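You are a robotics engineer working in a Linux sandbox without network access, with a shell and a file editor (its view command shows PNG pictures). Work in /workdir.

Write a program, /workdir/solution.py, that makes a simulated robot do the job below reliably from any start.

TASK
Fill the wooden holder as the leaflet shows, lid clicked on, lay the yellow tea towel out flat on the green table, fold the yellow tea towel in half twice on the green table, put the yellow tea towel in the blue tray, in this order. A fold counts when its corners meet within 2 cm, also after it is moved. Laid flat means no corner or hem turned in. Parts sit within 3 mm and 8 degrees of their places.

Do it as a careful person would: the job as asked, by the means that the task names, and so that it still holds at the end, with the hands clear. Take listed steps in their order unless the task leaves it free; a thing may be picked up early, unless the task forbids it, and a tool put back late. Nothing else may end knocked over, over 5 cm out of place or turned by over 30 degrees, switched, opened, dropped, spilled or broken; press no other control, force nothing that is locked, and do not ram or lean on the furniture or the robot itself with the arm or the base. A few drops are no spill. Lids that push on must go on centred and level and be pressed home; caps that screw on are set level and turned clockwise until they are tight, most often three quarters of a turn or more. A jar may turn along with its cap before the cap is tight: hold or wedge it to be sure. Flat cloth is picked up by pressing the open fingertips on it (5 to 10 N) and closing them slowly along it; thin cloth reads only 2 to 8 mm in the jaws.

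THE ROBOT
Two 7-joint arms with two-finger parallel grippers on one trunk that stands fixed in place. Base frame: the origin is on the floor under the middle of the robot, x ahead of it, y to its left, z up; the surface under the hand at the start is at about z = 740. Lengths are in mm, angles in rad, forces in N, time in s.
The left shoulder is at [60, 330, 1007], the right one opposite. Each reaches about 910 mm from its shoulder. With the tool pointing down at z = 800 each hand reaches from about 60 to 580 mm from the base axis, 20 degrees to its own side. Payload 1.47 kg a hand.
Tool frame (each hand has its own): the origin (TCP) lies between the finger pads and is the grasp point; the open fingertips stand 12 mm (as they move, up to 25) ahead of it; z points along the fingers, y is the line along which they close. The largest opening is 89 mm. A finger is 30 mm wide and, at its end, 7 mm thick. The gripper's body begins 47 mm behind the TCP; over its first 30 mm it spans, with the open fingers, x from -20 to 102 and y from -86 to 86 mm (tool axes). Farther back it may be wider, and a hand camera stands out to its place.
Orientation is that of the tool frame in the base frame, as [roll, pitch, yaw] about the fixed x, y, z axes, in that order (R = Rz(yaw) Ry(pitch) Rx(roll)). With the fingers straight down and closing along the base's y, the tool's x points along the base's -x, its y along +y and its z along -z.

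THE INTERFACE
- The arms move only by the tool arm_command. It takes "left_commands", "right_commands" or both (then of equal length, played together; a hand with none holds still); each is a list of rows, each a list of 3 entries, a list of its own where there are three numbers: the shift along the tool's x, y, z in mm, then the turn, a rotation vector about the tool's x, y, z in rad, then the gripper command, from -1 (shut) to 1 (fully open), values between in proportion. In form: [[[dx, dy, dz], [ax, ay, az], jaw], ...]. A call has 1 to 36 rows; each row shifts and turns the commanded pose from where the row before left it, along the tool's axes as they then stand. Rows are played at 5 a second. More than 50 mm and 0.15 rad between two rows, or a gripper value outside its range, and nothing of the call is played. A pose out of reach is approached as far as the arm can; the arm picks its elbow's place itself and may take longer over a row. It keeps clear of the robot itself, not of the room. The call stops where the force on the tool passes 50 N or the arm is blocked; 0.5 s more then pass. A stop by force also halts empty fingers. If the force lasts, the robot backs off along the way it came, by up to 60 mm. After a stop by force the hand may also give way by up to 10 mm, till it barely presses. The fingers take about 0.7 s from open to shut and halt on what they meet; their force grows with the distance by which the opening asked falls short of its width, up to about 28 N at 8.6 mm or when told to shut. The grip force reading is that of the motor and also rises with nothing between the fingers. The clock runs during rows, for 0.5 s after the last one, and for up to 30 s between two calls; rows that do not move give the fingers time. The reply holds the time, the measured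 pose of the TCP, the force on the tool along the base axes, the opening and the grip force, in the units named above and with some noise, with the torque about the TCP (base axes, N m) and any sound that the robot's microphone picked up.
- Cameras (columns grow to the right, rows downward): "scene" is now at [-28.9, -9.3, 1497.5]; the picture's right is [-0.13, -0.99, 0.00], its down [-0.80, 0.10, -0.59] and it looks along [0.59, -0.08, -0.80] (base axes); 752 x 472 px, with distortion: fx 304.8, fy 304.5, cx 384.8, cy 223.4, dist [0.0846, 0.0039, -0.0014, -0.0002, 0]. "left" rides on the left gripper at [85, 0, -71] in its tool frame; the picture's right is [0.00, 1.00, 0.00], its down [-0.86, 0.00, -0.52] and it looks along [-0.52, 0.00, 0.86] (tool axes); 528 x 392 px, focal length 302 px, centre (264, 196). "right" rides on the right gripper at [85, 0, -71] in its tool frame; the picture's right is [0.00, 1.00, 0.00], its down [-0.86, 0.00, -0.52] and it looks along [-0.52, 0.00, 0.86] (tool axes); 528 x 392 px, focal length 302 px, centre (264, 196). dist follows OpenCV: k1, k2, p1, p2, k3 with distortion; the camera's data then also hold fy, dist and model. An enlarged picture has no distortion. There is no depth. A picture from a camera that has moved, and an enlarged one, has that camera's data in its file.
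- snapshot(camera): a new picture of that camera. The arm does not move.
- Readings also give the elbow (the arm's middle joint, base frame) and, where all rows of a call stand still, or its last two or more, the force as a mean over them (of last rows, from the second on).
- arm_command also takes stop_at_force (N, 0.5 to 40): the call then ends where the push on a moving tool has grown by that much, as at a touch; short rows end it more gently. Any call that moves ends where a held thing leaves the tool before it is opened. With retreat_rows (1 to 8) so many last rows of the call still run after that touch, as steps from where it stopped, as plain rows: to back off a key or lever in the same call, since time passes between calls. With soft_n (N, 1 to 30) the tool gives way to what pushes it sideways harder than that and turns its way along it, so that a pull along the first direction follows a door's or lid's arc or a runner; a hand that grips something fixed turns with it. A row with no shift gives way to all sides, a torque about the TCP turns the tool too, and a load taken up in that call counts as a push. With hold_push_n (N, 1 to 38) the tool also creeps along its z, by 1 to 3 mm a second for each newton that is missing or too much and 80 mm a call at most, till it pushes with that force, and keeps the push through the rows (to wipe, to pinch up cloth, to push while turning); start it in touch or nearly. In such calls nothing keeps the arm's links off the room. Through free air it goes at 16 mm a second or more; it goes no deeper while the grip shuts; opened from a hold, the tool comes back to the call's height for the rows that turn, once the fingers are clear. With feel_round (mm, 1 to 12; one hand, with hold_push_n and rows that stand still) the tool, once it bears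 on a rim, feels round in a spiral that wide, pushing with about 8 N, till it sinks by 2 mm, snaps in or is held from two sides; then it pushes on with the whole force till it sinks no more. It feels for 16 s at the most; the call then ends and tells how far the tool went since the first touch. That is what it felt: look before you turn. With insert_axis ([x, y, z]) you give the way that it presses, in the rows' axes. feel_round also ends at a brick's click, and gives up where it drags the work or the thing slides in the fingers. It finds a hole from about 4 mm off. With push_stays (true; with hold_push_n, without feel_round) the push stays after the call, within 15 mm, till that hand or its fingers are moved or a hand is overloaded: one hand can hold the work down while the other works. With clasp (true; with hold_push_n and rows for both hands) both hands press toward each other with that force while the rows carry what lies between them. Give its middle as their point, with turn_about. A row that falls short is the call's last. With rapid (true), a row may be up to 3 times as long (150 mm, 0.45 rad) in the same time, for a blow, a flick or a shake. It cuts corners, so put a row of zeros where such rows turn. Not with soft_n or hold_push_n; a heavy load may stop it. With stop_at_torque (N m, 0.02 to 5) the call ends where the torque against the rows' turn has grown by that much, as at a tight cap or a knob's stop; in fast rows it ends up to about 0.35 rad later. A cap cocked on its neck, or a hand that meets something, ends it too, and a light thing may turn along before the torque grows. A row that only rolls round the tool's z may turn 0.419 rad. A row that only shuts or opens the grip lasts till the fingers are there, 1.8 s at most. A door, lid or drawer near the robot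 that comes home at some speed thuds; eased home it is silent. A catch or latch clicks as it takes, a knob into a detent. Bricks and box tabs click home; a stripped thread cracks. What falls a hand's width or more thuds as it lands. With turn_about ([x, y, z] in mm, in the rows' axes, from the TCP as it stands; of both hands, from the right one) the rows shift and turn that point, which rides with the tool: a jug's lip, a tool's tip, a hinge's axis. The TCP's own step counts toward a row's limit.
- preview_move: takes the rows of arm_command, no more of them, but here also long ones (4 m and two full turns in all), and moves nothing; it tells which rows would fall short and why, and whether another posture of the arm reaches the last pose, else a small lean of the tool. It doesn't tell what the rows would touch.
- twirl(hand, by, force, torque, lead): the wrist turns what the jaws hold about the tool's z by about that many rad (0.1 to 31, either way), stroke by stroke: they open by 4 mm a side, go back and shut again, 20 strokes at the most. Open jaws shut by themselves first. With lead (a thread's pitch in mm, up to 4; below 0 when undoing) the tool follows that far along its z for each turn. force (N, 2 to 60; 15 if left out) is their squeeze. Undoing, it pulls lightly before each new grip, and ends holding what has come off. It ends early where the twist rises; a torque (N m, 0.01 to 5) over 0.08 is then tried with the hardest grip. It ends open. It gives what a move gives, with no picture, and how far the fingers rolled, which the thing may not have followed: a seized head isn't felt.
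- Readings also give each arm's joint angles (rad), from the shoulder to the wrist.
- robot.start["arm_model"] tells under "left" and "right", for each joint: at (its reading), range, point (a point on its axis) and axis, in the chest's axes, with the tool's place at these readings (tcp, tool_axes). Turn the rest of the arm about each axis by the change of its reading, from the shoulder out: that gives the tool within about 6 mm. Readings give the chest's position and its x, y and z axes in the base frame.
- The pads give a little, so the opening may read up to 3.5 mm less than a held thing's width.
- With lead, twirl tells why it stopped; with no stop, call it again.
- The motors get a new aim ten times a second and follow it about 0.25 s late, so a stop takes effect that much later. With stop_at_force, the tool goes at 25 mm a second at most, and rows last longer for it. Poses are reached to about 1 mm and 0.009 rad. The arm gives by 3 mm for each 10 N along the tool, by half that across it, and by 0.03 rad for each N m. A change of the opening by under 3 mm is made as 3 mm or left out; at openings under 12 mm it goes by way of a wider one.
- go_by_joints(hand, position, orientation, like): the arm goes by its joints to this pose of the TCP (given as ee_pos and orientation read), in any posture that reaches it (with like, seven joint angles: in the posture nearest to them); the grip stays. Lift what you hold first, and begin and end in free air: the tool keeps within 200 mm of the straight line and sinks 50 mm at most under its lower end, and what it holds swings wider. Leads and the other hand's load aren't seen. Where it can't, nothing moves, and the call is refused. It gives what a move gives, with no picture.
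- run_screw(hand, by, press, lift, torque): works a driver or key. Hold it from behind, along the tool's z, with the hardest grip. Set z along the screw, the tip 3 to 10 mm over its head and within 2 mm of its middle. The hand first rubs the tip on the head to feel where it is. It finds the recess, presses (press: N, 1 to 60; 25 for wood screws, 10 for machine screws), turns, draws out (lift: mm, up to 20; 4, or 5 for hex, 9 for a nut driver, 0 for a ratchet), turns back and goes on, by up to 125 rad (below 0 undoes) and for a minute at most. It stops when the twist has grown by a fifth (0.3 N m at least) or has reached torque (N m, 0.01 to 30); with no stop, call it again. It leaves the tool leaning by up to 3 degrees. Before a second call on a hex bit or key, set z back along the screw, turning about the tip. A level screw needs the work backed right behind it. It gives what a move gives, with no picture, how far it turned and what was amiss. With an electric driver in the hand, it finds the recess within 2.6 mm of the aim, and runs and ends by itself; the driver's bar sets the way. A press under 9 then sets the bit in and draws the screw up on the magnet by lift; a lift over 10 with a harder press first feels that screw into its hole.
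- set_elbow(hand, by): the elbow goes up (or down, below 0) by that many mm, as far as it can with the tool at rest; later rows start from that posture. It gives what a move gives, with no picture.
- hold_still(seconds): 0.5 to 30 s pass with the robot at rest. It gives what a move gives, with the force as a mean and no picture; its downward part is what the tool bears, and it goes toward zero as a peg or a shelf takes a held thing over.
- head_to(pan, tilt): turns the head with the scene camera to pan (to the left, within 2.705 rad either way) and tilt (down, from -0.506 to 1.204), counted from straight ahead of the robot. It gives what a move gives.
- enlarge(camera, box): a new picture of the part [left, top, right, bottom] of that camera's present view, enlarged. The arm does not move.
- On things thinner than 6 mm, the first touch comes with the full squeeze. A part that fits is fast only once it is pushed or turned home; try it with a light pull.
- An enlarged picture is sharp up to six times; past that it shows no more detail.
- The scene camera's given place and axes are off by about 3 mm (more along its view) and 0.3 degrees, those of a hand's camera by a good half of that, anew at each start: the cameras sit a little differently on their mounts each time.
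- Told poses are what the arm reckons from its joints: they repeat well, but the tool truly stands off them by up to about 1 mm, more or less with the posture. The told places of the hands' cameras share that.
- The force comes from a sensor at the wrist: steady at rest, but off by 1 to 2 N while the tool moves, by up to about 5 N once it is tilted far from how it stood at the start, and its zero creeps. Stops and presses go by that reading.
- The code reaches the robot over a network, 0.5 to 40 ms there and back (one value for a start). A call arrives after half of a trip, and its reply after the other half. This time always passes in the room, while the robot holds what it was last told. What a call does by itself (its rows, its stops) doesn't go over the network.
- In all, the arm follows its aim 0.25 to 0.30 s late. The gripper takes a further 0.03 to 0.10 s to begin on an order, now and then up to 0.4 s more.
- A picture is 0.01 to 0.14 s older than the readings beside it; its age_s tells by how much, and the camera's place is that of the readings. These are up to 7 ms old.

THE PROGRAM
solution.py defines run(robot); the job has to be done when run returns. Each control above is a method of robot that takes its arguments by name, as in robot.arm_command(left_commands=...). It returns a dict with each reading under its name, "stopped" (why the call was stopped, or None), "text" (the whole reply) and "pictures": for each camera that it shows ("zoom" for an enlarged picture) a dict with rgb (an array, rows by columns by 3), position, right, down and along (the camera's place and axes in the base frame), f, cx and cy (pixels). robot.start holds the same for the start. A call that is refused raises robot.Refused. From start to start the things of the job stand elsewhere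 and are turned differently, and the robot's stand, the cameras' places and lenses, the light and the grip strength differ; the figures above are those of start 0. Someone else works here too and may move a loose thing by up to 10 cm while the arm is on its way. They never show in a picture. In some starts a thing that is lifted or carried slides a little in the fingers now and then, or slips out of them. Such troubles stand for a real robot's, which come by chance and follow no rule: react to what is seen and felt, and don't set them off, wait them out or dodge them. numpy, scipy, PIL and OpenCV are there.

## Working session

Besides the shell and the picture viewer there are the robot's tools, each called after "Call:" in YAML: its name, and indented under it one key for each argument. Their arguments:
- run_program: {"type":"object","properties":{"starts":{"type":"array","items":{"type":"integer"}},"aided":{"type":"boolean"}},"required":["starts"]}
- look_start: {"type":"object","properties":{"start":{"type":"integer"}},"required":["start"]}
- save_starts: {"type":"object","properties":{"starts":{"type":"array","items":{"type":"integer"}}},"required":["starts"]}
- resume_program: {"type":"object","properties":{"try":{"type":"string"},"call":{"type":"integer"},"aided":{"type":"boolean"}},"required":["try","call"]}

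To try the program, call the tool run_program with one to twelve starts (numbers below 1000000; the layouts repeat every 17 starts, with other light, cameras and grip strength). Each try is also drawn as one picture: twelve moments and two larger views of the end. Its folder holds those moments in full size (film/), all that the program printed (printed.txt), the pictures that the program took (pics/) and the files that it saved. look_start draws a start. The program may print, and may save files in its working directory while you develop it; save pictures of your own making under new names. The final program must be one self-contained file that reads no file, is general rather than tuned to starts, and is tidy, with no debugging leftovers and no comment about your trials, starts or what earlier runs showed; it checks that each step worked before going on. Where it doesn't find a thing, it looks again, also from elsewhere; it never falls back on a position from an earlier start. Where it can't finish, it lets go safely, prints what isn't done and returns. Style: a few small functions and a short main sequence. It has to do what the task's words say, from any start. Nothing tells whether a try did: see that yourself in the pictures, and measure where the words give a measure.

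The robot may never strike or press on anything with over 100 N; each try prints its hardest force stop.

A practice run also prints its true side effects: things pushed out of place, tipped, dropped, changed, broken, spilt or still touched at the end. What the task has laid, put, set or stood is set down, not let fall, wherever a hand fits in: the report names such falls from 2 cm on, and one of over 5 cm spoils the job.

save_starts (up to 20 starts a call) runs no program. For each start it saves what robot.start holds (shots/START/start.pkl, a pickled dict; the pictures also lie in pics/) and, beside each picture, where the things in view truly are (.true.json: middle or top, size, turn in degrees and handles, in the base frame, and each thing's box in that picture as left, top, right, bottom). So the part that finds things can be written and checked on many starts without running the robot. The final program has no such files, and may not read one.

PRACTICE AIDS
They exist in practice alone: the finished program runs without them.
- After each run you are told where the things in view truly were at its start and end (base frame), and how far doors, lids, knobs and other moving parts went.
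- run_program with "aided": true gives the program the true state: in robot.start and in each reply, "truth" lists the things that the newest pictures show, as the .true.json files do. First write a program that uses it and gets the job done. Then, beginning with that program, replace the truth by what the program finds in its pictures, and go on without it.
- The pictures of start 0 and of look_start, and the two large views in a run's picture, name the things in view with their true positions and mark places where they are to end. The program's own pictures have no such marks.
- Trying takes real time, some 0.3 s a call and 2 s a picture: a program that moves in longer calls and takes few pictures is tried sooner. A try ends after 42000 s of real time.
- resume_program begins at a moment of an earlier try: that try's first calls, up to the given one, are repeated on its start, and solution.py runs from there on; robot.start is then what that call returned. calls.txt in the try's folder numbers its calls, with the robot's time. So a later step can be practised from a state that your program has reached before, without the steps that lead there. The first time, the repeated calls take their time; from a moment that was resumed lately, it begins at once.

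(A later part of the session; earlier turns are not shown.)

```bash
cd /workdir; cat dev/towel.py
```

```text
# ---------------------------------------------------------------- handling the towel

RNG = np.random.default_rng()
TRY = dict(force=8, until=14, gap2=78, in2=35, nod=0.4, lift=52, slide=8, ahead=75, deep=47, rub=0, open=60,
           way=[(-190, 52, 0), (-60, 52, 0), (-10, 24, 0), (25, 22, 0)])
TRAY = np.array([299.0, 229.0])
HIGH = 470  # held at this height, the towel hangs free


def pinch_pose(hand, xy, turns, gap, least_pitch=0.0, later=0.0):
    """The effort and the hand's pose with the fingertips down at xy, at the easiest of these headings.

    The wrist must have room to turn on by `later`.
    """
    ahead, choices = bearing(hand, xy), []
    for turn, penalty in turns:
        twist = wrap(turn - ahead)
        way, most = heading(turn) * np.sign(np.cos(twist)), max(abs(twist), abs(twist + later))
        for pitch in np.arange(least_pitch, 0.66 * (most < 2.55), 0.05):
            place = at_height(xy + 12 * np.sin(pitch) * way, TABLE + 15 * np.sin(pitch))
            p = tips_at(pose(xy, 0, ahead + twist, pitch * way), place, gap)
            if in_reach(hand, raised(p, 50)):
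                choices.append((pitch * (4 if np.cos(twist) > 0 else 8) + penalty + 0.3 * most, p))
                break
    return min(choices, key=lambda choice: choice[0], default=(np.inf, None))


def along(line, leeway=0):
    """The hand's headings for a ridge along the line, or askew by so many steps, each with its penalty."""
    return [(line + flip + skew, abs(skew)) for flip in (0, np.pi) for skew in np.arange(-leeway, leeway + 1) * np.pi / 12]


@dataclass
class Spot:
    """A place for a pinch."""
    xy: np.ndarray
    outward: float  # heading of the ridge that the fingers make, toward the towel's edge
    gap: float
    quality: float = 1.0


def spot_inside(corner):
    """The pinch for a place of the outline. Heaped cloth seems to reach farther from the head than it does."""
    true = corner.quality > TRUE_CORNER
    inset = 31 if true else 36 + 20 * max(np.cos(corner.outward - angle_of(corner.xy)), 0)
    return Spot(corner.xy - inset * heading(corner.outward), corner.outward, 46 if true else 56, corner.quality)


def spot_on_hem(hem, end, distance):
    """The pinch with the ridge along a hem, so far from its first (0) or last (1) point and facing that end."""
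    k = len(hem.points) - 1 - distance if end else distance
    way = angle_of(np.diff(hem.points[max(k - 22, 0):k + 23][[0, -1]], axis=0)[0])
    return Spot(hem.points[k] + 30 * heading(way + np.pi / 2), way + np.pi * (not end), 40)


@dataclass
class Hold:
    """A way to take the towel."""
    worth: float
    spots: dict
    poses: dict = None  # for a hem: the hands' poses, to pinch it at once
    cornered: tuple = ()  # the hands that hold a true corner
    same_face: bool = False  # whether the hem is laid down with the same face up, and so not turned over


def passing_room(spots):
    """How far to its own side the nearer hand stays from the other arm; below zero where the arms cross."""
    near, far = sorted(spots, key=lambda hand: spots[hand].xy[0])
    return SIDE[near] * turned(spots[near].xy - SHOULDER[far], -bearing(far, spots[far].xy))[1]


def giving_way(hand, xy, other):
    """The lean of a hand that makes room for the other arm, which reaches past it."""
    crowding = np.clip(2 - SIDE[hand] * (xy[1] - other[1]) / 100, 0, 1) * np.clip((other[0] - xy[0]) / 100, 0, 1)
    return 0.6 * crowding * heading(bearing(hand, xy))


class Towel:
    """Spreads, folds and carries the towel."""

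    def __init__(self, rig, table, holder):
        self.rig, self.table, self.front = rig, table, table[0][0]
        self.lane = placed(holder, prism(box(*HOLDER[:2]), 0, 0))[:, 1].min() - 70  # the left hand's way past the holder
        self.grid = Map(table[0] - 40, table[1] + 40, 4)
        self.free, self.tray, self.missed = np.ones(self.grid.shape, bool), None, []
        self.turned_over = False  # whether it was last laid with the held hem on top, which then opens as it hangs
        self.twist = {}  # for each hand that holds cloth: its heading less that of the way out from the other hand

    def clear_hands(self):
        """Parks the hands. The farther one goes first, since its arm may be passing over the other."""
        for hand in sorted(SIDE, key=lambda hand: -self.rig.pose(hand)[0]):
            self.rig.park(hand)

    def observe(self, tag="observe"):
        """The towel as the head sees it with the empty hands out of the way."""
        rig, (low, high) = self.rig, self.table
        self.clear_hands()
        whole = rig.view("scene")
        cloth = Cloth(whole, low - [0, 40], high + [0, 40], 2.5)
        if cloth.area < 5000:
            raise Trouble("the towel is nowhere to be seen")
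        self.find_tray(whole)
        self.update_map(whole, cloth)
        frame = cloth.frame()
        close = rig.close_view("scene", whole, at_height(frame.mean(0) + 1.15 * (frame - frame.mean(0)), TABLE))
        cloth = self.cloth_in(close, frame.min(0) - 40, frame.max(0) + 40)
        self.update_map(close, cloth)
        towel_note(tag, close, cloth)
        return cloth

    def find_tray(self, view):
        """Notes where the tray stands, if the view shows about all of it."""
        grid = self.grid
        blue = largest_patch(ndimage.binary_opening(grid.layer(view, colours(view)["blue"], TABLE + 22) > 0.5))
        if blue.sum() * grid.cell ** 2 > 0.85 * TRAY.prod():
            frame = cv2.boxPoints(cv2.minAreaRect(np.float32(grid.xy[blue]))).astype(float)
            long_side = max(frame[1] - frame[0], frame[2] - frame[1], key=np.linalg.norm)
            self.tray = frame.mean(0), wrap(angle_of(long_side), np.pi)

    def update_map(self, view, cloth):
        """Notes where the table is free. What the towel hides stays as it was."""
        grid, (low, high) = self.grid, self.table
        bare = ndimage.distance_transform_edt(cloth.grid.value(cloth.mask, grid.xy) < 0.5) > 3
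        bare &= grid.layer(view, np.ones(view.rgb.shape[:2]), TABLE) > 0.5
        self.free[bare] = grid.layer(view, colours(view)["green"], TABLE)[bare] > 0.5
        inside = np.minimum(grid.xy - low, high - grid.xy).min(-1)
        free = ~ndimage.binary_opening(~self.free, np.ones((4, 4))) | (inside < 10)
        self.clear = (ndimage.distance_transform_edt(free) - ndimage.distance_transform_edt(~free)) * grid.cell
        self.room = np.minimum(self.clear, inside)
        if self.tray:  # fingers have room in the tray too
            self.clear = np.maximum(self.clear, self.depth_in_tray(grid.xy) - 12)

    def depth_in_tray(self, points):
        middle, turn = self.tray
        return (TRAY / 2 - abs(turned(points - middle, -turn))).min(-1)

    def cloth_in(self, view, low, high):
        return Cloth(view, np.maximum(low, [self.front - 10, -np.inf]), high)

    def leeway(self, middles, turn, length, width):
        """How far rectangles with these middles stay from things and from the table's edges."""
        points = np.stack(np.meshgrid(np.linspace(-0.5, 0.5, 25) * length, np.linspace(-0.5, 0.5, 13) * width), -1)
        return self.grid.value(self.room, np.reshape(middles, (-1, 1, 2)) + turned(points.reshape(-1, 2), turn)).min(1)

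    def place_for(self, length, width, turns=np.radians(np.arange(-12, 13, 2)), aside=None):
        """Middle and heading of a free place near the table's front, with the length running away from the robot."""
        middles = Map((self.front + length / 2, -250), (self.front + length / 2 + 90, 250), 5).xy.reshape(-1, 2)
        choices = []
        for turn in turns:
            clear = self.leeway(middles, turn, length, width)
            score = np.minimum(clear, 15) + 0.15 * np.minimum(clear, 50) - 0.2 * middles[:, 0] - 30 * abs(turn)
            score -= 0.03 * abs(middles[:, 1] + 200 * turn) if aside is None else 0.06 * abs(middles[:, 1] - aside)
            score -= 0.3 * np.maximum(np.linalg.norm(middles + turned([75, 112], turn) - SHOULDER["left"], axis=1) - 780, 0)
            choices.append((score.max(), middles[score.argmax()], turn, clear[score.argmax()]))
        note("place", *max(choices, key=lambda choice: choice[0])[1:])
        return max(choices, key=lambda choice: choice[0])[1:3]

    def make_room(self):
        """Where the open towel would not fit beside the tray, nudges the tray's end that stands out a little aside."""
        place, slant = self.place_for(*TOWEL)
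        outline = along_sides(place + turned(box(*TOWEL), slant), 10)[0]
        if self.tray and self.depth_in_tray(outline).max() > -20:
            rig, hand, (middle, turn) = self.rig, "right", self.tray
            lever = np.clip(350 * turn, -100, 100)
            start, end = middle + turned([[lever, -78], [lever, -134 - 0.15 * abs(lever)]], turn)
            p = tips_at(upright(hand, end, TABLE + 60, turn), at_height(start, TABLE + 14), 0)
            rig.move({hand: [raised(p, 120), raised(p, 30)]}, gap=0, rest=1)
            if not rig.move({hand: p}, step=8, stop_at_force=4):
                rig.move({hand: p + np.r_[end - start, 0, 0, 0, 0]}, step=6, stop_at_force=15)
            note("NUDGED", self.tray, rig.pose(hand) - p, rig.force(hand))
            self.clear_hands()

    # -- holding

    def holding(self, hand, xy, z, outward, lean=(0, 0)):
        """The pose at which the held place is there, with its outer side turned that way."""
        now, ahead = self.rig.pose(hand)[3], bearing(hand, xy)
        turn = now + wrap(outward + self.twist[hand] - now)
        p = upright(hand, xy, TABLE + z + 25, ahead + np.clip(turn - ahead, -2.6, 2.6), lean)
        return tips_at(p, at_height(xy, TABLE + z), 0)

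    def tips(self, hand):
        return placed(self.rig.pose(hand), [0, 0, -finger_reach(0)]) - [0, 0, TABLE]

    def holds(self, hand):
        return self.rig.width(hand) > 0.5

    def carry(self, goals, step=25, **options):
        """Moves hands that hold cloth, and checks that they still do."""
        stopped = self.rig.move(goals, step=step, **options)
        if not all(map(self.holds, self.twist)):
            note("LOST", [self.rig.width(hand) for hand in self.twist], self.rig.state["stopped"])
            raise Lost
        if stopped and "stop_at_force" not in options:
            note("stopped", str(self.rig.state["stopped"])[:200])

    def edge(self):
        """How the two hands stand: the middle's x, y and height, the heading from right to left, the spacing."""
        left, right = self.tips("left"), self.tips("right")
        line = np.pi / 2 + wrap(angle_of(left - right) - np.pi / 2)
        return np.array([*(left + right) / 2, line, np.linalg.norm(left - right)])

    def sweep(self, edges, step=25, tilts=None, nod=0.0, **options):
        """Takes the two hands through a list of edges. The fingers tilt toward each other, and nod toward the robot."""
        stops, goals = [self.edge()], {hand: [] for hand in SIDE}
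        for edge in np.array(edges, float):
            count = 1 + int(np.linalg.norm((edge - stops[-1]) * [1, 1, 1, 300, 0]) / 75)
            stops += list(np.linspace(stops[-1], edge, count + 1)[1:])
        for (k, (x, y, z, line, spacing)), (hand, side) in product(enumerate(stops[1:], 1), SIDE.items()):
            own, other = [x, y] + side * spacing / 2 * np.outer([1, -1], heading(line))
            if tilts:
                lean = tilts[hand] * unit(other - own) + nod * k / (len(stops) - 1) * heading(line + np.pi / 2)
            else:
                lean = giving_way(hand, own, other) + np.clip((245 - spacing) / 150, 0, 0.4) * unit(other - own)
            goals[hand].append(self.holding(hand, own, z, line + (side - 1) * np.pi / 2, lean))
        self.carry(goals, step, **options)

    def touch(self, poses, gap):
        """Sets the fingertips on the cloth."""
        rig = self.rig
        for hand, p in poses.items():
            rig.move({hand: raised(p, 30)}, gap=gap, step=25, rest=1)
            if np.linalg.norm(rig.pose(hand)[:2] - p[:2]) > 10:
                note("NOT REACHED", hand, rig.pose(hand) - p, rig.state["text"][-200:])
                raise Lost
            rig.move({hand: raised(p, -8)}, step=5, stop_at_force=4)
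        if any(rig.pose(hand)[2] > p[2] + 18 for hand, p in poses.items()):
            note("NOT DOWN", [rig.pose(hand)[2] - p[2] for hand, p in poses.items()])
            raise Lost

    def rub(self, hands, start, end, force, drift=(0, 0)):
        """Takes pressing fingertips from one gap to another; the hands go `drift` far as a finger opens by 1."""
        rig = self.rig
        steps = [(np.r_[np.multiply(drift, (gap - start) / 2), finger_reach(gap) - finger_reach(start), 0, 0, 0], gap)
                 for gap in [*np.linspace(start, end, 10), end]]
        rig.play({hand: [(rig.pose(hand) + shift, gap) for shift, gap in steps] for hand in hands}, hold_push_n=force)

    def gather(self, outwards, gap, until=0, drift=(0, 0)):
        """Closes fingertips that touch the cloth along it. From the gap `until` on they shut clear of the table."""
        rig = self.rig
        self.rub(outwards, gap, until, TRY["force"], drift)
        if until:
            rig.move({hand: raised(rig.pose(hand), 6) for hand in outwards})
            rig.move({hand: rig.pose(hand) for hand in outwards}, gap=0, rest=1)
        w = [rig.width(hand) for hand in outwards]
        rig.move({hand: raised(rig.pose(hand), 16) for hand in outwards}, step=8)
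        held = all(self.holds(hand) and rig.width(hand) < 25 for hand in outwards)
        note("PINCHED", "+".join(outwards), gap, until, TRY["force"], "ok" if held else "EMPTY", w, [rig.width(hand) for hand in outwards], *[rig.pose(hand)[3:] for hand in outwards])
        self.twist.update({hand: rig.pose(hand)[3] - outward for hand, outward in outwards.items()})
        if not held:
            self.release(gap, outwards)
            raise Lost

    def release(self, gap=50, hands=SIDE):
        """Opens the fingers that hold cloth and lifts them off it."""
        rig, hands = self.rig, [hand for hand in hands if self.twist.pop(hand, None) is not None]
        if hands:
            note("   release at", [self.tips(hand) for hand in hands])
            rig.move({hand: rig.pose(hand) for hand in hands}, gap=gap, rest=2)
            rig.move({hand: raised(rig.pose(hand), 60) for hand in hands}, step=30)

    def put_down(self):
        """After a mishap, lets whatever is still held sink onto the free middle of the table."""
        self.release(hands=[hand for hand in self.twist if not self.holds(hand)])
        if any(self.tips(hand)[2] > 60 or self.tips(hand)[0] < self.front for hand in self.twist):
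            for hand in SIDE.keys() - self.twist.keys():
                self.rig.park(hand)
            y, ways = self.place_for(*TOWEL)[0][1], {}
            for hand in self.twist:
                own = y + 110 * SIDE[hand] * (len(self.twist) - 1)
                stops = [(self.tips(hand)[:2], 480), ((self.front + 300, own), 480), ((self.front + 150, own), 30)]
< truncated lines 274-316 >
...              effort = sum(effort + self.hindrance(spots[hand], p) for hand, (effort, p) in plans.items())
                choices.append((effort, {hand: plans[hand][1] for hand in (near, far)}))
        return min(choices, key=lambda choice: choice[0])

    def hem_holds(self, hem, chance):
        """Ways to take a hem: best of all a whole short one, by true corners, the left one first."""
        length, luck = len(hem.points), chance * RNG.random()
        for same_face, span in product((True, False), (300, 260, 225, 200)):
            ends = {"left": int(same_face), "right": int(not same_face)}
            first = "right" if hem.cornered[ends["right"]] > hem.cornered[ends["left"]] else "left"
            second, span = OTHER[first], min(span, length - (24 if hem.cornered[ends[OTHER[first]]] else 8))
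            spots = {first: spot_on_hem(hem, ends[first], 24), second: spot_on_hem(hem, ends[second], length - span)}
            effort, poses = self.hem_poses(spots)
            if span > 192 and poses:
                cornered = [hand for hand in SIDE if hem.cornered[ends[hand]] and (hand == first or length - span < 30)]
                faces_away = same_face and hem.points[-1, 1] - hem.points[0, 1] > 0.75 * length  # as it was let go
                worth = [0, 3 + same_face if "left" in cornered else 1.5, 3.3 + 3 * same_face][len(cornered)]
                worth += 2.5 * (abs(length - TOWEL[1]) < 19) - 3.5 * faces_away
                yield Hold(worth + span / 130 - 0.15 * effort + luck, spots, poses, cornered, same_face)

    def choose_hold(self, cloth, chance):
        holds = [*self.loose_holds(cloth, chance), *(hold for hem in cloth.hems() for hold in self.hem_holds(hem, 3 * chance))]
        hold = max(holds, key=lambda hold: hold.worth, default=None)
        if hold is None or hold.worth == -np.inf:
            raise Trouble("the towel is out of reach")
        hold_note(hold)
        return hold

    def pinch_hem(self, hold):
        for hand, p in hold.poses.items():
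            self.rig.move({hand: [upright(hand, p, TABLE + 140, p[3], p[4:]), raised(p, 40)]}, gap=hold.spots[hand].gap)
        self.missed += [spot.xy for spot in hold.spots.values()]
        self.touch(hold.poses, hold.spots["left"].gap)
        self.gather({hand: spot.outward for hand, spot in hold.spots.items()}, hold.spots["left"].gap)

    def pinch_spots(self, spots):
        """Pinches up places of the towel, the nearer one first."""
        for hand in sorted(spots, key=lambda hand: spots[hand].xy[0]):
            spot = spots[hand]
            p, outward = self.plan(hand, spot)[1], spot.outward
            self.rig.move({hand: upright(hand, p, TABLE + 140, p[3])}, gap=spot.gap)
            self.missed.append(spot.xy)
            self.touch({hand: p}, spot.gap)
            self.gather({hand: outward}, spot.gap)
            self.missed.pop()
            if spot.quality < TRUE_CORNER:
                self.twist[hand], outward = -1.3 * SIDE[hand], SIDE[hand] * np.pi / 2
            if len(self.twist) < len(spots):
                lean = giving_way(hand, spot.xy, spots[OTHER[hand]].xy) - [0, 0.2 * SIDE[hand]]
                self.carry({hand: self.holding(hand, spot.xy, 22, outward, lean)})

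    def hang(self, stretch):
        """Lifts the towel, and pulls it taut between the hands if need be; tells how far it hangs down."""
        x, y, _, line, spacing = self.edge()
        spacing, high = max(spacing - 8, 180 * stretch), [self.front + 130, min(self.lane - 140, -40), HIGH, np.pi / 2]
        self.sweep([[x, y, 200, line, spacing], [*high, spacing]], 30, rest=3)
        if stretch:
            self.sweep([[*high, 540]], 5, stop_at_force=2.5)
            self.sweep([[*high, self.edge()[4] - 6]])
        view, drops = self.rig.view("scene"), np.arange(100, HIGH, 5)
        points = np.stack(np.broadcast_arrays(high[0], high[1] + np.arange(-150, 151, 10), TABLE + HIGH - drops[:, None]), -1)
        seen = (sample(colours(view)["yellow"], view.pixels(points)) > 0.5).sum(1) > 1
        towel_peek(self.rig, "stretched", self.edge()[4], drops[seen].max(initial=100), view=view)
        return drops[seen].max(initial=100)

    def lay_forward(self, middle, turn, length, tilts=None, nod=0.0):
        """Draws what hangs from the hands over the table's front edge, so that it comes to lie behind them."""
        line, spacing, ahead = turn + np.pi / 2, self.edge()[4], heading(turn)
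        start, end = middle - (middle[0] - self.front + 70) / ahead[0] * ahead, middle + (length / 2 - 28) * ahead
        tips = end + turned(box(110, spacing + 50), turn)
        low = 16 if self.grid.value(self.room, tips).min() > 0 else 42
        self.sweep([[*start, min(length + 30, HIGH), line, spacing], [*start, length / 2, line, spacing]], 30, tilts, rest=2)
        self.sweep([[*(end - 60 * ahead), low + 30, line, spacing], [*end, low, line, spacing]], 20, tilts, nod)

    def lay_flat(self):
        """Lays the hanging towel down from its free hem on, till the held hem hangs over the table's front edge.

        When it is slid forward from there, the edge straightens what the pinches have creased.
        """
        middle, turn = self.place_for(*TOWEL)
        line, spacing, ahead = turn + np.pi / 2, self.edge()[4], heading(turn)
        brink = middle - (middle[0] - self.front) / ahead[0] * ahead
        end = (-70, -15) if self.front > 310 else (-55, 25)  # the trunk leaves less room before a near table
        way = [[*(brink + far * ahead), z, line, spacing] for far, z in [(370, HIGH), (370, 415), (290, 375), (-50, 26), end]]
        self.sweep(way[:1], rest=4)
        self.sweep(way[1:], 15)
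        self.release()

    def slide(self, cloth):
        """Slides the open towel to its place, under the shut fingertips of both hands."""
        rig, (old, turn), (new, goal) = self.rig, cloth.lie(), self.place_for(*TOWEL)
        ahead, poses, shifts = np.clip((new - old)[0], -TRY["ahead"], TRY["ahead"]), {}, {}
        for hand, side in SIDE.items():
            start, end = old + turned([ahead, 112 * side], turn), new + turned([ahead, 112 * side], goal)
            p = upright(hand, max(start, end, key=lambda xy: np.linalg.norm(xy - SHOULDER[hand])), TABLE + 60)
            poses[hand] = tips_at(p, at_height(start, TABLE + 15 * np.linalg.norm(p[4:])), 0)
            shifts[hand] = np.r_[end - start, 0, goal - turn, 0, 0]
        rig.move({hand: [raised(p, 130), raised(p, 40)] for hand, p in poses.items()}, gap=0)
        self.touch(poses, 0)
        rig.move({hand: rig.pose(hand) for hand in SIDE}, rest=2, hold_push_n=TRY["slide"])
        rig.move({hand: rig.pose(hand) + shifts[hand] for hand in SIDE}, step=10, hold_push_n=TRY["slide"])
        note("SLID", new - old, goal - turn, [rig.pose(hand) - poses[hand] for hand in SIDE], [rig.force(hand) for hand in SIDE], [p[4] for p in poses.values()])
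        rig.move({hand: raised(rig.pose(hand), 60) for hand in SIDE}, step=20)

    def settle(self):
        """Looks at the towel, and slides it to its place if it lies open but over the edge or against something."""
        cloth = self.observe()
        for _ in range(3):
            if not cloth.is_open(self.front):
                break
            now, best = (self.leeway(*place, *TOWEL)[0] for place in (cloth.lie(), self.place_for(*TOWEL)))
            note("leeway", now, best)
            if now > min(4, best - 5):
                break
            self.slide(cloth)
            cloth = self.observe()
        return cloth

    def open_out(self, hold, ready):
        """Lifts the towel and lays it out, handy for the next hold; if it is ready for that, flat in its place."""
        self.pinch_hem(hold) if hold.poses else self.pinch_spots(hold.spots)
        self.missed.clear()
        if len(self.twist) == 1:
            hand, = self.twist
            self.carry({hand: self.holding(hand, self.tips(hand)[:2], 200, SIDE[hand] * np.pi / 2)})
            return self.put_down()
        drop = self.hang(stretch=not hold.poses)
        if ready and drop > 350 and len(hold.cornered) == 2 and not hold.same_face:
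            note("released")
            return self.lay_flat()
        if hold.poses and hold.cornered and drop > 350:
            length, lane, turn = TOWEL[0], 85, -0.12
        elif hold.poses and "left" in hold.cornered:
            length, lane, turn = TOWEL[1], 5, -0.25
        else:
            length, lane, turn = min(drop + 70, TOWEL[0]), 140, 0
        left = np.array([self.front + 300, min(lane, self.lane)])
        self.lay_forward(left + turned([length / 2 - 262, -self.edge()[4] / 2], turn), turn, length)
        self.release()
        self.turned_over = bool(hold.poses) and not hold.same_face

    def spread(self):
        """Works from any place to a corner and along the hems to a short one, and by that lays the towel out flat."""
        for attempt in range(40):
            try:
                cloth = self.settle()
                if cloth.is_folded(0) and cloth.tips()[:, 0].min() > self.front - 6:
                    return cloth
                if TAP.t > TRY.get("limit", 1e9):
                    break
                ready, self.turned_over = self.turned_over and cloth.area > 0.88 * np.prod(TOWEL), False
                self.open_out(self.choose_hold(cloth, min(0.04 * attempt, 0.6)), ready)
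            except Lost:
                self.put_down()
        raise Trouble("the towel does not lie flat")

    # -- folding

    def aim(self, hand, side, p):
        """Finds the middle of a side again with the hand's camera, and corrects the pose p for it."""
        if p is None:
            note("NOT IN REACH")
            raise Lost
        above = upright(hand, p, TABLE + 280, p[3])
        self.rig.move({hand: above - np.r_[200 * above[4:], 0, 0, 0, 0]}, gap=FULL_GAP, rest=1)
        view = self.rig.view(hand)
        xy = self.cloth_in(view, side.xy - 290, side.xy + 290).middle_of(side)
        note("side", hand, side.xy, None if xy is None else xy - side.xy, side.outward, *towel_state())
        keep("side", view, xy=side.xy, outward=side.outward, truth=TAP.truth.get("yellow tea towel"))
        if xy is None:
            note("NOT THERE")
            raise Lost
        return p + np.r_[xy - side.xy, 0, 0, 0, 0]

    def pinch_ridge(self, sides, gap, until):
        """Pinches up a ridge across the towel, by the very middles of two sides at once."""
        poses = {}
        for hand, side, inset, pitch in sides:
            p = pinch_pose(hand, side.xy - inset * heading(side.outward), along(side.outward), gap, pitch)[1]
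            poses[hand] = self.aim(hand, side, p)
            self.rig.move({hand: raised(poses[hand], 40)}, gap=gap, step=30)
        self.touch(poses, gap)
        self.gather({hand: side.outward for hand, side, _, _ in sides}, gap, until)

    def halves(self, hand):
        """How far the towel reaches to either side of the ridge, as that hand's camera sees it."""
        view, steps = self.rig.view(hand), np.arange(50, 170, 0.5)
        rows = np.stack(np.broadcast_arrays(np.arange(-12, 13, 3)[:, None], np.multiply.outer([1, -1], steps)[:, None]), -1)
        points = at_height(self.tips(hand)[:2] + turned(rows, self.edge()[3]), TABLE + 2)
        covered = sample(colours(view)["green"], view.pixels(points)) < 0.5
        keep("halves", view, points=points)
        return np.median(steps[covered.argmin(-1)], axis=1)

    def halve(self, cloth):
        """The first fold. It is laid a little askew, so that the arms can pass each other for the second."""
        _, right, _, left = cloth.sides()
        self.pinch_ridge([("left", left, 26, 0), ("right", right, 26, 0)], 36, 0)
        x, y, _, line, spacing = self.edge()
        self.sweep([[x, y, TOWEL[0] / 2 + 30, line, spacing]], 15, rest=2)
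        towel_peek(self.rig, "draped", spacing)
        place = self.place_for(TOWEL[0] / 2, TOWEL[1], (-0.2, 0.2))
        self.lay_forward(*place, TOWEL[0] / 2)
        self.release(30)

    def quarter(self, cloth):
        """The second fold, across the first."""
        hems, _, crease, _ = cloth.sides()
        near = "left" if hems.xy[1] > crease.xy[1] else "right"
        self.pinch_ridge([(near, hems, TRY["in2"], 0.25), (OTHER[near], crease, 26, 0)], TRY["gap2"], TRY["until"])
        (x, y, _, line, spacing), tilts = self.edge(), {near: 0.25, OTHER[near]: 0.0}
        self.sweep([[x, y, 34, line, spacing]], 8, tilts)
        ridge_note(self, near, near)
        self.sweep([[x, y, 175, line, spacing]], 15, tilts)
        self.sweep([[x - 50, y, 190, np.pi / 2, spacing]], 20, tilts, rest=2)
        towel_peek(self.rig, "draped", spacing)
        middle, turn = self.place_for(TOWEL[1] / 2 + 40, TOWEL[0] / 2, [0], self.tray[0][1] + 300)
        self.lay_forward(middle, turn, TOWEL[1] / 2, tilts, TRY["nod"])
        towel_peek(self.rig, "folded", spacing, self.rig.width("left"), self.rig.width("right"))
        self.release(30)

    # -- putting it away

    def put_away(self, cloth):
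        """Slides the folded towel up to the tray, gathers all its layers and draws it in, with the crease ahead."""
        rig, hand, gap, crease, (tray, turn) = self.rig, "right", 78, cloth.sides()[2], self.tray
        outward = turn - np.pi / 2
        way, swing = heading(outward), wrap(outward - crease.outward)
        p = pinch_pose(hand, crease.xy - TRY["deep"] * heading(crease.outward), [(crease.outward + np.pi / 2, 0)], gap)[1]
        self.touch({hand: self.aim(hand, crease, p)}, gap)
        p = rig.pose(hand)
        rig.move({hand: [pose(tray - short * way, p[2], p[3] + swing) for short in (255, 190)]}, step=12, hold_push_n=4)
        self.gather({hand: outward}, gap, TRY["until"], way)
        towel_close(self.rig, "gathered", tray - 190 * way)
        self.carry({hand: [self.holding(hand, tray + far * way, z, outward, nod * way) for far, z, nod in TRY["way"]]}, 12)
        towel_close(self.rig, "in the tray", tray)
        if TRY["rub"]:
            rig.move({hand: raised(rig.pose(hand), -26)}, step=4, stop_at_force=2)
            self.rub([hand], rig.width(hand), gap, TRY["rub"], -way)
        self.release(TRY["open"])

    def tidy(self):
        """Spreads the towel, folds it twice and puts it away, going on each time from what is seen of it."""
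        self.observe()
        self.make_room()
        cloth, stage = self.spread(), 0
        for attempt in range(8):
            note("STAGE", stage)
            try:
                (self.halve, self.quarter, self.put_away)[stage](cloth)
                stage += 1
            except Lost:
                self.put_down()
            cloth = self.observe(("observe", "fold1", "fold2", "tray")[stage])
            if stage == 3:
                return
            if not cloth.is_folded(stage):
                cloth, stage = self.spread(), 0
        raise Trouble("the towel is not folded and in the tray")
```

```bash
cd /workdir; sed -n 268,322p dev/towel.py
```

```text
            for hand in SIDE.keys() - self.twist.keys():
                self.rig.park(hand)
            y, ways = self.place_for(*TOWEL)[0][1], {}
            for hand in self.twist:
                own = y + 110 * SIDE[hand] * (len(self.twist) - 1)
                stops = [(self.tips(hand)[:2], 480), ((self.front + 300, own), 480), ((self.front + 150, own), 30)]
                ways[hand] = [self.holding(hand, xy, z, SIDE[hand] * np.pi / 2) for xy, z in stops]
            self.rig.move(ways, step=25)
        self.release()

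    # -- spreading

    def hindrance(self, spot, p):
        """What speaks against a pinch: things or the table's edge by the fingers, and misses at that place."""
        fingers = spot.xy + np.outer([-1, 0, 1], (spot.gap / 2 + 4) * heading(p[3] + np.pi / 2))
        cramped = self.grid.value(self.clear, fingers).min() < 13 or fingers[:, 0].min() < self.front + 6
        return 60 * cramped + 15 * sum(np.linalg.norm(spot.xy - xy) < 30 for xy in self.missed)

    def plan(self, hand, spot):
        """The effort and the pose of a pinch from which the hand can turn the ridge to its own side."""
        true = spot.quality > TRUE_CORNER
        effort, p = pinch_pose(hand, spot.xy, along(spot.outward, 1 if true else 3), spot.gap,
                               later=true * wrap(SIDE[hand] * np.pi / 2 - spot.outward))
        return (effort, p) if p is None else (effort + self.hindrance(spot, p), p)

    def loose_holds(self, cloth, chance):
        """Ways to take any places of the outline: far apart, and best of all a true corner for the left hand."""
        depth = ndimage.distance_transform_edt(cloth.mask) * cloth.grid.cell
        spots = [spot for spot in map(spot_inside, cloth.places()) if cloth.grid.value(depth, spot.xy[None])[0] > 12]
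        worth = {(hand, k): 0.7 * np.tanh(3 * spot.quality) - 0.15 * self.plan(hand, spot)[0] + chance * RNG.random()
                 for hand in SIDE for k, spot in enumerate(spots)}
        for (hand, k), value in worth.items():
            yield Hold(value - 2.5, {hand: spots[k]})
        for (i, a), (j, b) in permutations(enumerate(spots), 2):
            pair, apart = {"left": a, "right": b}, np.linalg.norm(a.xy - b.xy)
            if apart > 185 and passing_room(pair) > 40:
                value = 1.5 * (a.quality > TRUE_CORNER) + 0.003 * min(apart, 330) + 0.004 * min(passing_room(pair), 160)
                yield Hold(value + worth["left", i] + worth["right", j] - 1.4, pair)

    def hem_poses(self, spots):
        """The effort and the poses for two pinches on a hem, with the hands' cameras on the same side."""
        (near, far), room = sorted(spots, key=lambda hand: spots[hand].xy[0]), passing_room(spots)
        pitch = 0.4 * (spots[far].xy[0] - spots[near].xy[0] > 130 and room < 230)
        later, choices = wrap(np.pi / 2 - angle_of(spots["left"].xy - spots["right"].xy)), [(np.inf, None)]
        for flip in (0, np.pi) if room > 110 else ():
            plans = {hand: pinch_pose(hand, spot.xy, [(spot.outward + flip + np.pi * (hand == "left"), flip / 8)],
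                                      spot.gap, pitch * (hand == near), later) for hand, spot in spots.items()}
            if all(p is not None for _, p in plans.values()):
                effort = sum(effort + self.hindrance(spots[hand], p) for hand, (effort, p) in plans.items())
                choices.append((effort, {hand: plans[hand][1] for hand in (near, far)}))
        return min(choices, key=lambda choice: choice[0])

    def hem_holds(self, hem, chance):
        """Ways to take a hem: best of all a whole short one, by true corners, the left one first."""
        length, luck = len(hem.points), chance * RNG.random()
```

```bash
cd /workdir; cat dev/cloth.py; cat dev/dbg.py; cat dev/fit.py
```

```text
# ---------------------------------------------------------------- seeing the towel

TOWEL = (450.0, 315.0)
TRUE_CORNER = 0.35  # from this quality on, a pointed place is most likely a corner of the hems


class Lost(Exception):
    """The towel is not in the fingers, or not where it should be."""


@dataclass
class Corner:
    xy: np.ndarray
    outward: float  # heading of its tip
    quality: float  # near 1 for a corner of the hems that lies flat and bare


@dataclass
class Hem:
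    points: np.ndarray  # a millimetre apart, with the cloth on their left
    cornered: list  # whether the first point is a true corner, and whether the last is


def evenly(points):
    """Points a millimetre apart along a line."""
    run = np.r_[0, np.linalg.norm(np.diff(points, axis=0), axis=1).cumsum()]
    return np.column_stack([np.interp(np.arange(run[-1]), run, column) for column in points.T])


class Cloth:
    """What a picture shows of the towel, laid onto the table's level."""

    def __init__(self, view, low, high, cell=1.25):
        self.grid = grid = Map(low, high, cell)
        colour, (red, blue) = colours(view), tints(view)

        def layer(image):
            return grid.layer(view, image, TABLE + 1)

        yellow = ndimage.binary_opening(layer(colour["yellow"]) > 0.5, iterations=round(2.5 / cell))
        near_yellow = ndimage.distance_transform_edt(~yellow) * cell < 13
        white = layer((red > -0.14) & (blue > -0.14)) > 0.5
        paper = ndimage.binary_dilation(white & ~near_yellow, iterations=round(18 / cell), mask=white)
        self.ground = (layer(colour["green"] | colour["blue"]) > 0.5) | paper
        cloth = (layer((red > -0.14) & (red < 0.5)) > 0.5) & near_yellow & ~paper
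        self.mask = ndimage.binary_fill_holes(largest_patch(ndimage.binary_opening(cloth, iterations=2)))
        self.area = self.mask.sum() * grid.cell ** 2
        self.light = np.log(layer(view.rgb[..., 0]) + 6)
        along_x, along_y = np.gradient(ndimage.gaussian_filter(layer(blue), 1))
        self.weave = (along_x + 1j * along_y) ** 4 / (along_x ** 2 + along_y ** 2 + 1e-9)
        self.corners = self.find_corners() if self.area > 1000 and cell < 2 else []

    def outline(self):
        """Points around the towel, counterclockwise and a millimetre apart."""
        cells = max(cv2.findContours(np.uint8(self.mask), cv2.RETR_EXTERNAL, cv2.CHAIN_APPROX_NONE)[0], key=len)
        points = ndimage.gaussian_filter1d(self.grid.xy[cells[:, 0, 1], cells[:, 0, 0]], 1.5, axis=0, mode="wrap")
        return evenly(points[::int(np.sign(cv2.contourArea(np.float32(points), oriented=True)))])

    def find_corners(self):
        """The pointed places of the outline, the most corner-like first."""
        points = self.outline()
        back, ahead = np.roll(points, 25, axis=0) - points, np.roll(points, -25, axis=0) - points
        depth = np.linalg.norm(back + ahead, axis=1) * self.grid.value(self.mask, points + (back + ahead) / 3)
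        tips = np.flatnonzero((depth > 14) & (depth == ndimage.maximum_filter1d(depth, 41, mode="wrap")))
        return sorted((self.judge(np.roll(points, -tip, axis=0)) for tip in tips), key=lambda corner: -corner.quality)

    def judge(self, points):
        """Rates the first of the outline's points: straight hems at a right angle, square to the check, no creases."""
        hems = points[6:42], points[:-42:-1][5:]
        ways = [unit(hem[18:].mean(0) - hem[:18].mean(0)) for hem in hems]
        normals = np.array([turned(way, np.pi / 2) for way in ways])
        crooked = max(np.std(hem @ normal) for hem, normal in zip(hems, normals))
        skew, outward = np.arcsin(ways[0] @ ways[1]), angle_of(-ways[0] - ways[1])
        xy = np.linalg.lstsq(normals, [hem.mean(0) @ normal for hem, normal in zip(hems, normals)], rcond=None)[0]
        if np.linalg.norm(xy - points[0]) > 8:
            xy = points[0]
        inside = self.grid.filled(xy + np.array([[5, 5], [48, 5], [38, 38], [5, 48]]) @ ways) & self.mask
        if inside.sum() < 100:
            return Corner(points[0], outward, 0.0)
        square = -(self.weave[inside].sum() * np.exp(-4j * outward)).real / abs(self.weave[inside]).sum()
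        bare = self.grid.value(self.ground, xy + np.vstack([np.outer(np.arange(0, 40, 4), a) - 6 * b
                                                            for a, b in (ways, ways[::-1])])).mean()
        faults = [crooked / 1.0, skew / 0.35, (1 - square) / 0.5, self.light[inside].std() / 0.12, (1 - bare) / 0.3]
        corner = Corner(xy, outward, 1 / (1 + np.sum(np.square(faults))))
        corner.faults = np.array(faults)
        return corner

    def places(self):
        """The corners, and further places all along the outline."""
        points = self.outline()
        across = turned(np.roll(points, 15, axis=0) - np.roll(points, -15, axis=0), np.pi / 2)
        across *= np.sign(np.sum(across * (points - points.mean(0))))
        return self.corners + [Corner(xy, angle_of(way), 0.0) for xy, way in zip(points[::70], across[::70])]

    def frame(self):
        """The corners of the smallest rectangle around the towel."""
        return cv2.boxPoints(cv2.minAreaRect(np.float32(self.grid.xy[self.mask]))).astype(float)

    def hems(self):
        """Stretches of the outline that are straight and run with the check."""
        points = self.outline()
        back, ahead = points - np.roll(points, 18, axis=0), np.roll(points, -18, axis=0) - points
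        way, bend = angle_of((back + ahead).T), wrap(angle_of(ahead.T) - angle_of(back.T))
        inside = points + 26 * heading(way + np.pi / 2).T
        core = self.weave * ndimage.binary_erosion(self.mask, iterations=3)
        real, imaginary, weight = (self.grid.value(ndimage.gaussian_filter(layer, 15 / self.grid.cell), inside)
                                   for layer in (core.real, core.imag, abs(core)))
        even = (abs(bend) < 0.45) & (((real + 1j * imaginary) * np.exp(-4j * way)).real > 0.15 * weight)
        points, even = (np.roll(values, -abs(bend).argmax(), axis=0) for values in (points, even))
        hems = []
        for run, in ndimage.find_objects(ndimage.label(even)[0]):
            if run.stop - run.start > 150:
                ends = [self.corner_near(end) for end in points[run][[0, -1]]]
                line = np.vstack([ends[0].xy, points[run][::8], ends[1].xy])
                hems.append(Hem(evenly(line), [end.quality > TRUE_CORNER for end in ends]))
        return hems

    def corner_near(self, xy):
        return next((corner for corner in self.corners if np.linalg.norm(corner.xy - xy) < 30), Corner(xy, 0.0, 0.0))

    def tips(self):
        """The outline's four outermost points in the order near left, near right, far right, far left."""
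        frame, points = self.frame(), self.outline()
        ways = [unit(unit(frame[k] - frame[k - 1]) + unit(frame[k] - frame[k - 3])) for k in range(4)]
        ways.sort(key=lambda way: (angle_of(way) - np.pi / 2) % (2 * np.pi))
        return np.array([points[np.argmax(points @ way)] for way in ways])

    def lengths(self):
        """Lengths of the near, right, far and left side."""
        return np.linalg.norm(self.tips() - np.roll(self.tips(), -1, axis=0), axis=1)

    def sides(self):
        """The middles of the near, right, far and left side."""
        middles = (self.tips() + np.roll(self.tips(), -1, axis=0)) / 2
        return [Corner(xy, angle_of(xy - middles[k - 2]), 1.0) for k, xy in enumerate(middles)]

    def middle_of(self, side):
        """Where this picture shows the middle of the side; None if it is not near that place."""
        depth, along = turned(self.grid.xy[self.mask] - side.xy, -side.outward).T
        hem = depth[abs(along) < 15].max(initial=-np.inf)
        if abs(hem) > 35:
            return None
        band = along[(depth < hem - 20) & (depth > hem - 70)]
        shift, length = band.mean(), np.sqrt(12) * band.std()
        note("   band", length, shift)
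        if length > TOWEL[0] - 30:  # a long side's slack is in its far half, where it was let go
            shift -= np.sin(side.outward) * (458 - length) / 2
        return side.xy + turned([hem, shift], side.outward) if abs(shift) < 25 else None

    def lie(self):
        """Middle and heading of the open towel, going by its far hem and its long sides."""
        near, far = self.tips().reshape(2, 2, 2).mean(1)
        return far - TOWEL[0] / 2 * unit(far - near), angle_of(far - near)

    def is_open(self, front):
        """Whether the towel lies open lengthwise; its near hem may hang over the table's front edge."""
        near, right, far, left = self.lengths()
        least = np.where(self.tips()[:2, 0] < front, 300, TOWEL[0] - 16)
        wide = abs(far - TOWEL[1]) < 18 and abs(near - TOWEL[1]) < 30
        return wide and ([left, right] > least).all() and self.area > 0.95 * TOWEL[1] * (left + right) / 2

    def is_folded(self, times):
        """Whether the towel has the outline that it should have after so many folds, with nothing turned in."""
        width, depth = [TOWEL[::-1], (TOWEL[1], TOWEL[0] / 2), (TOWEL[0] / 2, TOWEL[1] / 2)][times]
        over = self.lengths() - [width, depth] * 2
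        if times == 0 and min(self.corner_near(tip).quality for tip in self.tips()) < 0.15:
            return False
        return over.min() > (-16, -20, -28)[times] and over.max() < (16, 16, 32)[times] and self.area > 0.94 * width * depth

# ---- development helpers
import pickle, time, os
np.set_printoptions(precision=2, suppress=True, linewidth=200)
TAP = None; LOG = []
class Tap:
    """Wraps the robot: keeps the truth."""
    def __init__(s, robot):
        global TAP
        TAP = s
        s._r = robot; s.start = robot.start; s.Refused = robot.Refused; s.truth = {}; s.n = 0; s.last = None; s.t0 = time.time(); s.t = 0
        s._note(robot.start)
    def _note(s, r):
        for t in r.get('truth') or []: s.truth[t['name']] = t
        s.last = r; s.t = r.get('time', s.t)
        return r
    def __getattr__(s, name):
        def f(**kw):
            r = getattr(s._r, name)(**kw); s.n += 1
            if 'sound' in r.get('text', '') or 'heard' in r.get('text', ''): note('SOUND', [l for l in r['text'].split('\n') if 'sound' in l or 'heard' in l])
            return s._note(r)
        return f
def note(*a):
    with open('notes.txt', 'a') as f:
        print(f'[{TAP.n} {TAP.t:.0f}s]', *[round(float(x), 2) if isinstance(x, (float, np.floating)) else x for x in a], file=f)
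def keep(tag, v, **kw):
    with open('log.pkl', 'ab') as f:
        pickle.dump(dict(tag=tag, n=TAP.n, **(vars(v) if v is not None else {}), **kw), f)
def show(g, tag, h):
    r = g.state
    note(f"{tag} {h[0]} {np.round(g.pose(h)[:3],1).tolist()} {np.round(g.pose(h)[3:],2).tolist()} F={r[h+'_contact_force']} w={r[h+'_grip_width']} {'STOP '+r['stopped'][:70] if r['stopped'] else ''}")
def towel_state():
    t = TAP.truth.get('yellow tea towel')
    if not t: return ()
    C = np.array(t['own_corners'])
    return (C.astype(int).tolist(), 'open', t['lies_open'], 'top', t['top_z'], 'sides', np.linalg.norm(C - np.roll(C, -1, 0), axis=1).round(), 'diag', np.linalg.norm(C[:2] - C[2:], axis=1).round())
def towel_note(tag, view, cloth):
    note(tag.upper(), 'area', round(cloth.area / 1000), cloth.lengths().round(), [round(float(c.quality), 2) for c in cloth.corners[:5]], *towel_state())
    keep(tag, view, truth=TAP.truth.get('yellow tea towel'), low=cloth.grid.low, high=cloth.grid.xy[-1, -1])
def hold_note(h):
    note('HOLD', 'hem' if h.poses else 'loose', 'same' if h.same_face else 'flip', ''.join(k[0] for k in h.cornered) or '-', h.worth,
         *[f"{k[0]}{s.quality:.1f} {s.xy.round().tolist()} {true_miss(s.xy)}" for k, s in h.spots.items()], *[p[3:] for p in (h.poses or {}).values()])
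def towel_peek(rig, tag, *a, view=None):
    v = view or rig.view('scene')
    note('  ' + tag, *a, *towel_state())
    keep('peek ' + tag, v, truth=TAP.truth.get('yellow tea towel'))
def towel_close(rig, tag, xy, *a):
    v = rig.view('scene')
    note('  ' + tag, *a, *towel_state())
    keep('close ' + tag, rig.close_view('scene', v, prism(box(340, 340) + xy[:2], TABLE, TABLE + 120)), truth=TAP.truth.get('yellow tea towel'))
def true_miss(xy):
    t = TAP.truth.get('yellow tea towel')
    return 'miss %d' % np.linalg.norm(np.array(t['own_corners'])[:, :2] - xy, axis=1).min() if t else ''
def ridge_note(t, near, tag):
    got = [t.halves(h) for h in (near, OTHER[near])]
    T = TAP.truth.get('yellow tea towel'); d = None
    if T:
        t.rig.view('scene'); C = np.array(TAP.truth['yellow tea towel']['own_corners'], float)
        d = (C[:, :2] - t.tips(near)[:2]) @ heading(t.edge()[3] + np.pi / 2)
    note('RIDGE', tag, 'seen', *got, 'true', None if d is None else d.round(), 'w', t.rig.width(near), t.rig.width(OTHER[near]))


# ---------------------------------------------------------------- fitting shapes to pictures

def circle(radius, count=40):
    return radius * heading(np.arange(count) * 2 * np.pi / count).T


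def box(length, width):
    return np.array([[1, 1], [-1, 1], [-1, -1], [1, -1]]) * [length / 2, width / 2]


def prism(outline, low, high):
    return np.vstack([at_height(outline, low), at_height(outline, high)])


def along_sides(corners, spacing):
    """Points along a closed polygon, and the direction of the side at each."""
    points, ways = [], []
    for a, b in zip(corners, np.roll(corners, -1, axis=0)):
        count = max(1, int(np.linalg.norm(b - a) / spacing))
        points += [a + (b - a) * (k + 0.5) / count for k in range(count)]
        ways += [unit(b - a)] * count
    return np.array(points), np.array(ways)


def covered(view, points, solids, margin):
    """Which points lie, in the picture, within margin pixels of one of the convex solids."""
    hulls = [cv2.convexHull(view.pixels(solid).astype(np.float32)) for solid in solids]
    return np.array([any(cv2.pointPolygonTest(hull, (float(u), float(v)), True) > -margin for hull in hulls)
                     for u, v in view.pixels(points)], bool)


def silhouette(view, p, solids):
    """Points and directions along the outline of convex solids at pose p, in their own frame."""
    points, ways = [], []
    for k, solid in enumerate(solids):
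        order = cv2.convexHull(view.pixels(placed(p, solid)).astype(np.float32), clockwise=True, returnPoints=False)
        on, way = along_sides(solid[order[:, 0]], 1.5)
        free = ~covered(view, placed(p, on), [placed(p, other) for other in solids[:k] + solids[k + 1:]], 3)
        points.append(on[free])
        ways.append(way[free])
    return np.vstack(points), np.vstack(ways)


def sample(image, pixels):
    """The image at the pixels; NaN outside of it."""
    pixels = np.asarray(pixels, np.float32)
    flat = pixels.reshape(-1, pixels.shape[-2], 2)
    values = cv2.remap(np.float32(image), flat[..., 0], flat[..., 1], cv2.INTER_LINEAR, borderValue=(np.nan,) * 4)
    return values.reshape(pixels.shape[:-1] + image.shape[2:])


def find_edges(view, image, points, ways, reach):
    """Near each point, the pixel where the image drops most from the left of the way to its right."""
    pixels = view.pixels(points)
    tangent = view.pixels(points + ways * 0.1) - pixels
    normal = tangent[:, ::-1] * [-1, 1] / (np.linalg.norm(tangent, axis=1, keepdims=True) + 1e-9)
    span = reach * view.focal[0] / np.linalg.norm(points.mean(0) - view.eye) + 1.5
    offsets = np.arange(-span - 1, span + 1.01, 0.25)
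    profile = sample(image, pixels[:, None] + offsets[:, None] * normal[:, None])
    drop = np.nan_to_num(profile[:, :-8] - profile[:, 8:])
    best = (drop * (1 - 0.4 * (offsets[4:-4] / span) ** 2)).argmax(1)
    around = np.clip(best[:, None] + np.arange(-6, 7), 0, drop.shape[1] - 1)
    peak = np.take_along_axis(drop, around, 1)
    weight = np.maximum(peak - 0.6 * peak[:, 6:7], 0) + 1e-9
    shift = (weight * offsets[4:-4][around]).sum(1) / weight.sum(1)
    return pixels + shift[:, None] * normal, normal, peak[:, 6], np.isfinite(profile).all(1)


def fit_pose(view, edges, guess, leeway, blinds=(), reaches=(5, 3, 1.5, 0.8), slack=0.2):
    """Shifts a model till its edges lie on the picture's; gives its pose and the share of edges that agree.

    edges(p) lists (image, points, directions); leeway is how far each of the six numbers may be off.
    """
    p, free = guess.copy(), np.array(leeway) > 0
    scale = view.focal[0] / np.linalg.norm(guess[:3] - view.eye)
    for reach in reaches:
        found = []
        for image, points, ways in edges(p):
            pixels, normals, strength, inside = find_edges(view, image, placed(p, points), ways @ frame(p).T, reach)
            seen = inside & ~covered(view, placed(p, points), blinds, 0)
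            found.append(np.column_stack([points, pixels, normals, strength])[seen])
        found = np.vstack(found)
        clear = found[found[:, 7] > 4]
        if len(clear) < 12:
            return guess, 0.0

        def misses(values):
            p[free] = values
            return ((view.pixels(placed(p, clear[:, :3])) - clear[:, 3:5]) * clear[:, 5:7]).sum(1) / scale

        def cost(values):
            soft = misses(values) / (0.2 * reach)
            soft = np.sign(soft) * np.sqrt(np.log1p(soft ** 2))
            return np.concatenate([soft, (values - guess[free]) / np.array(leeway)[free]])

        off = misses(least_squares(cost, p[free], x_scale=np.array(leeway)[free], max_nfev=15).x)
    return p, (abs(off) < slack + 0.4 / scale).sum() / len(found)


def channel(view, weights):
    return cv2.GaussianBlur(view.rgb.astype(np.float32) @ np.float32(weights), (0, 0), 0.8)
```

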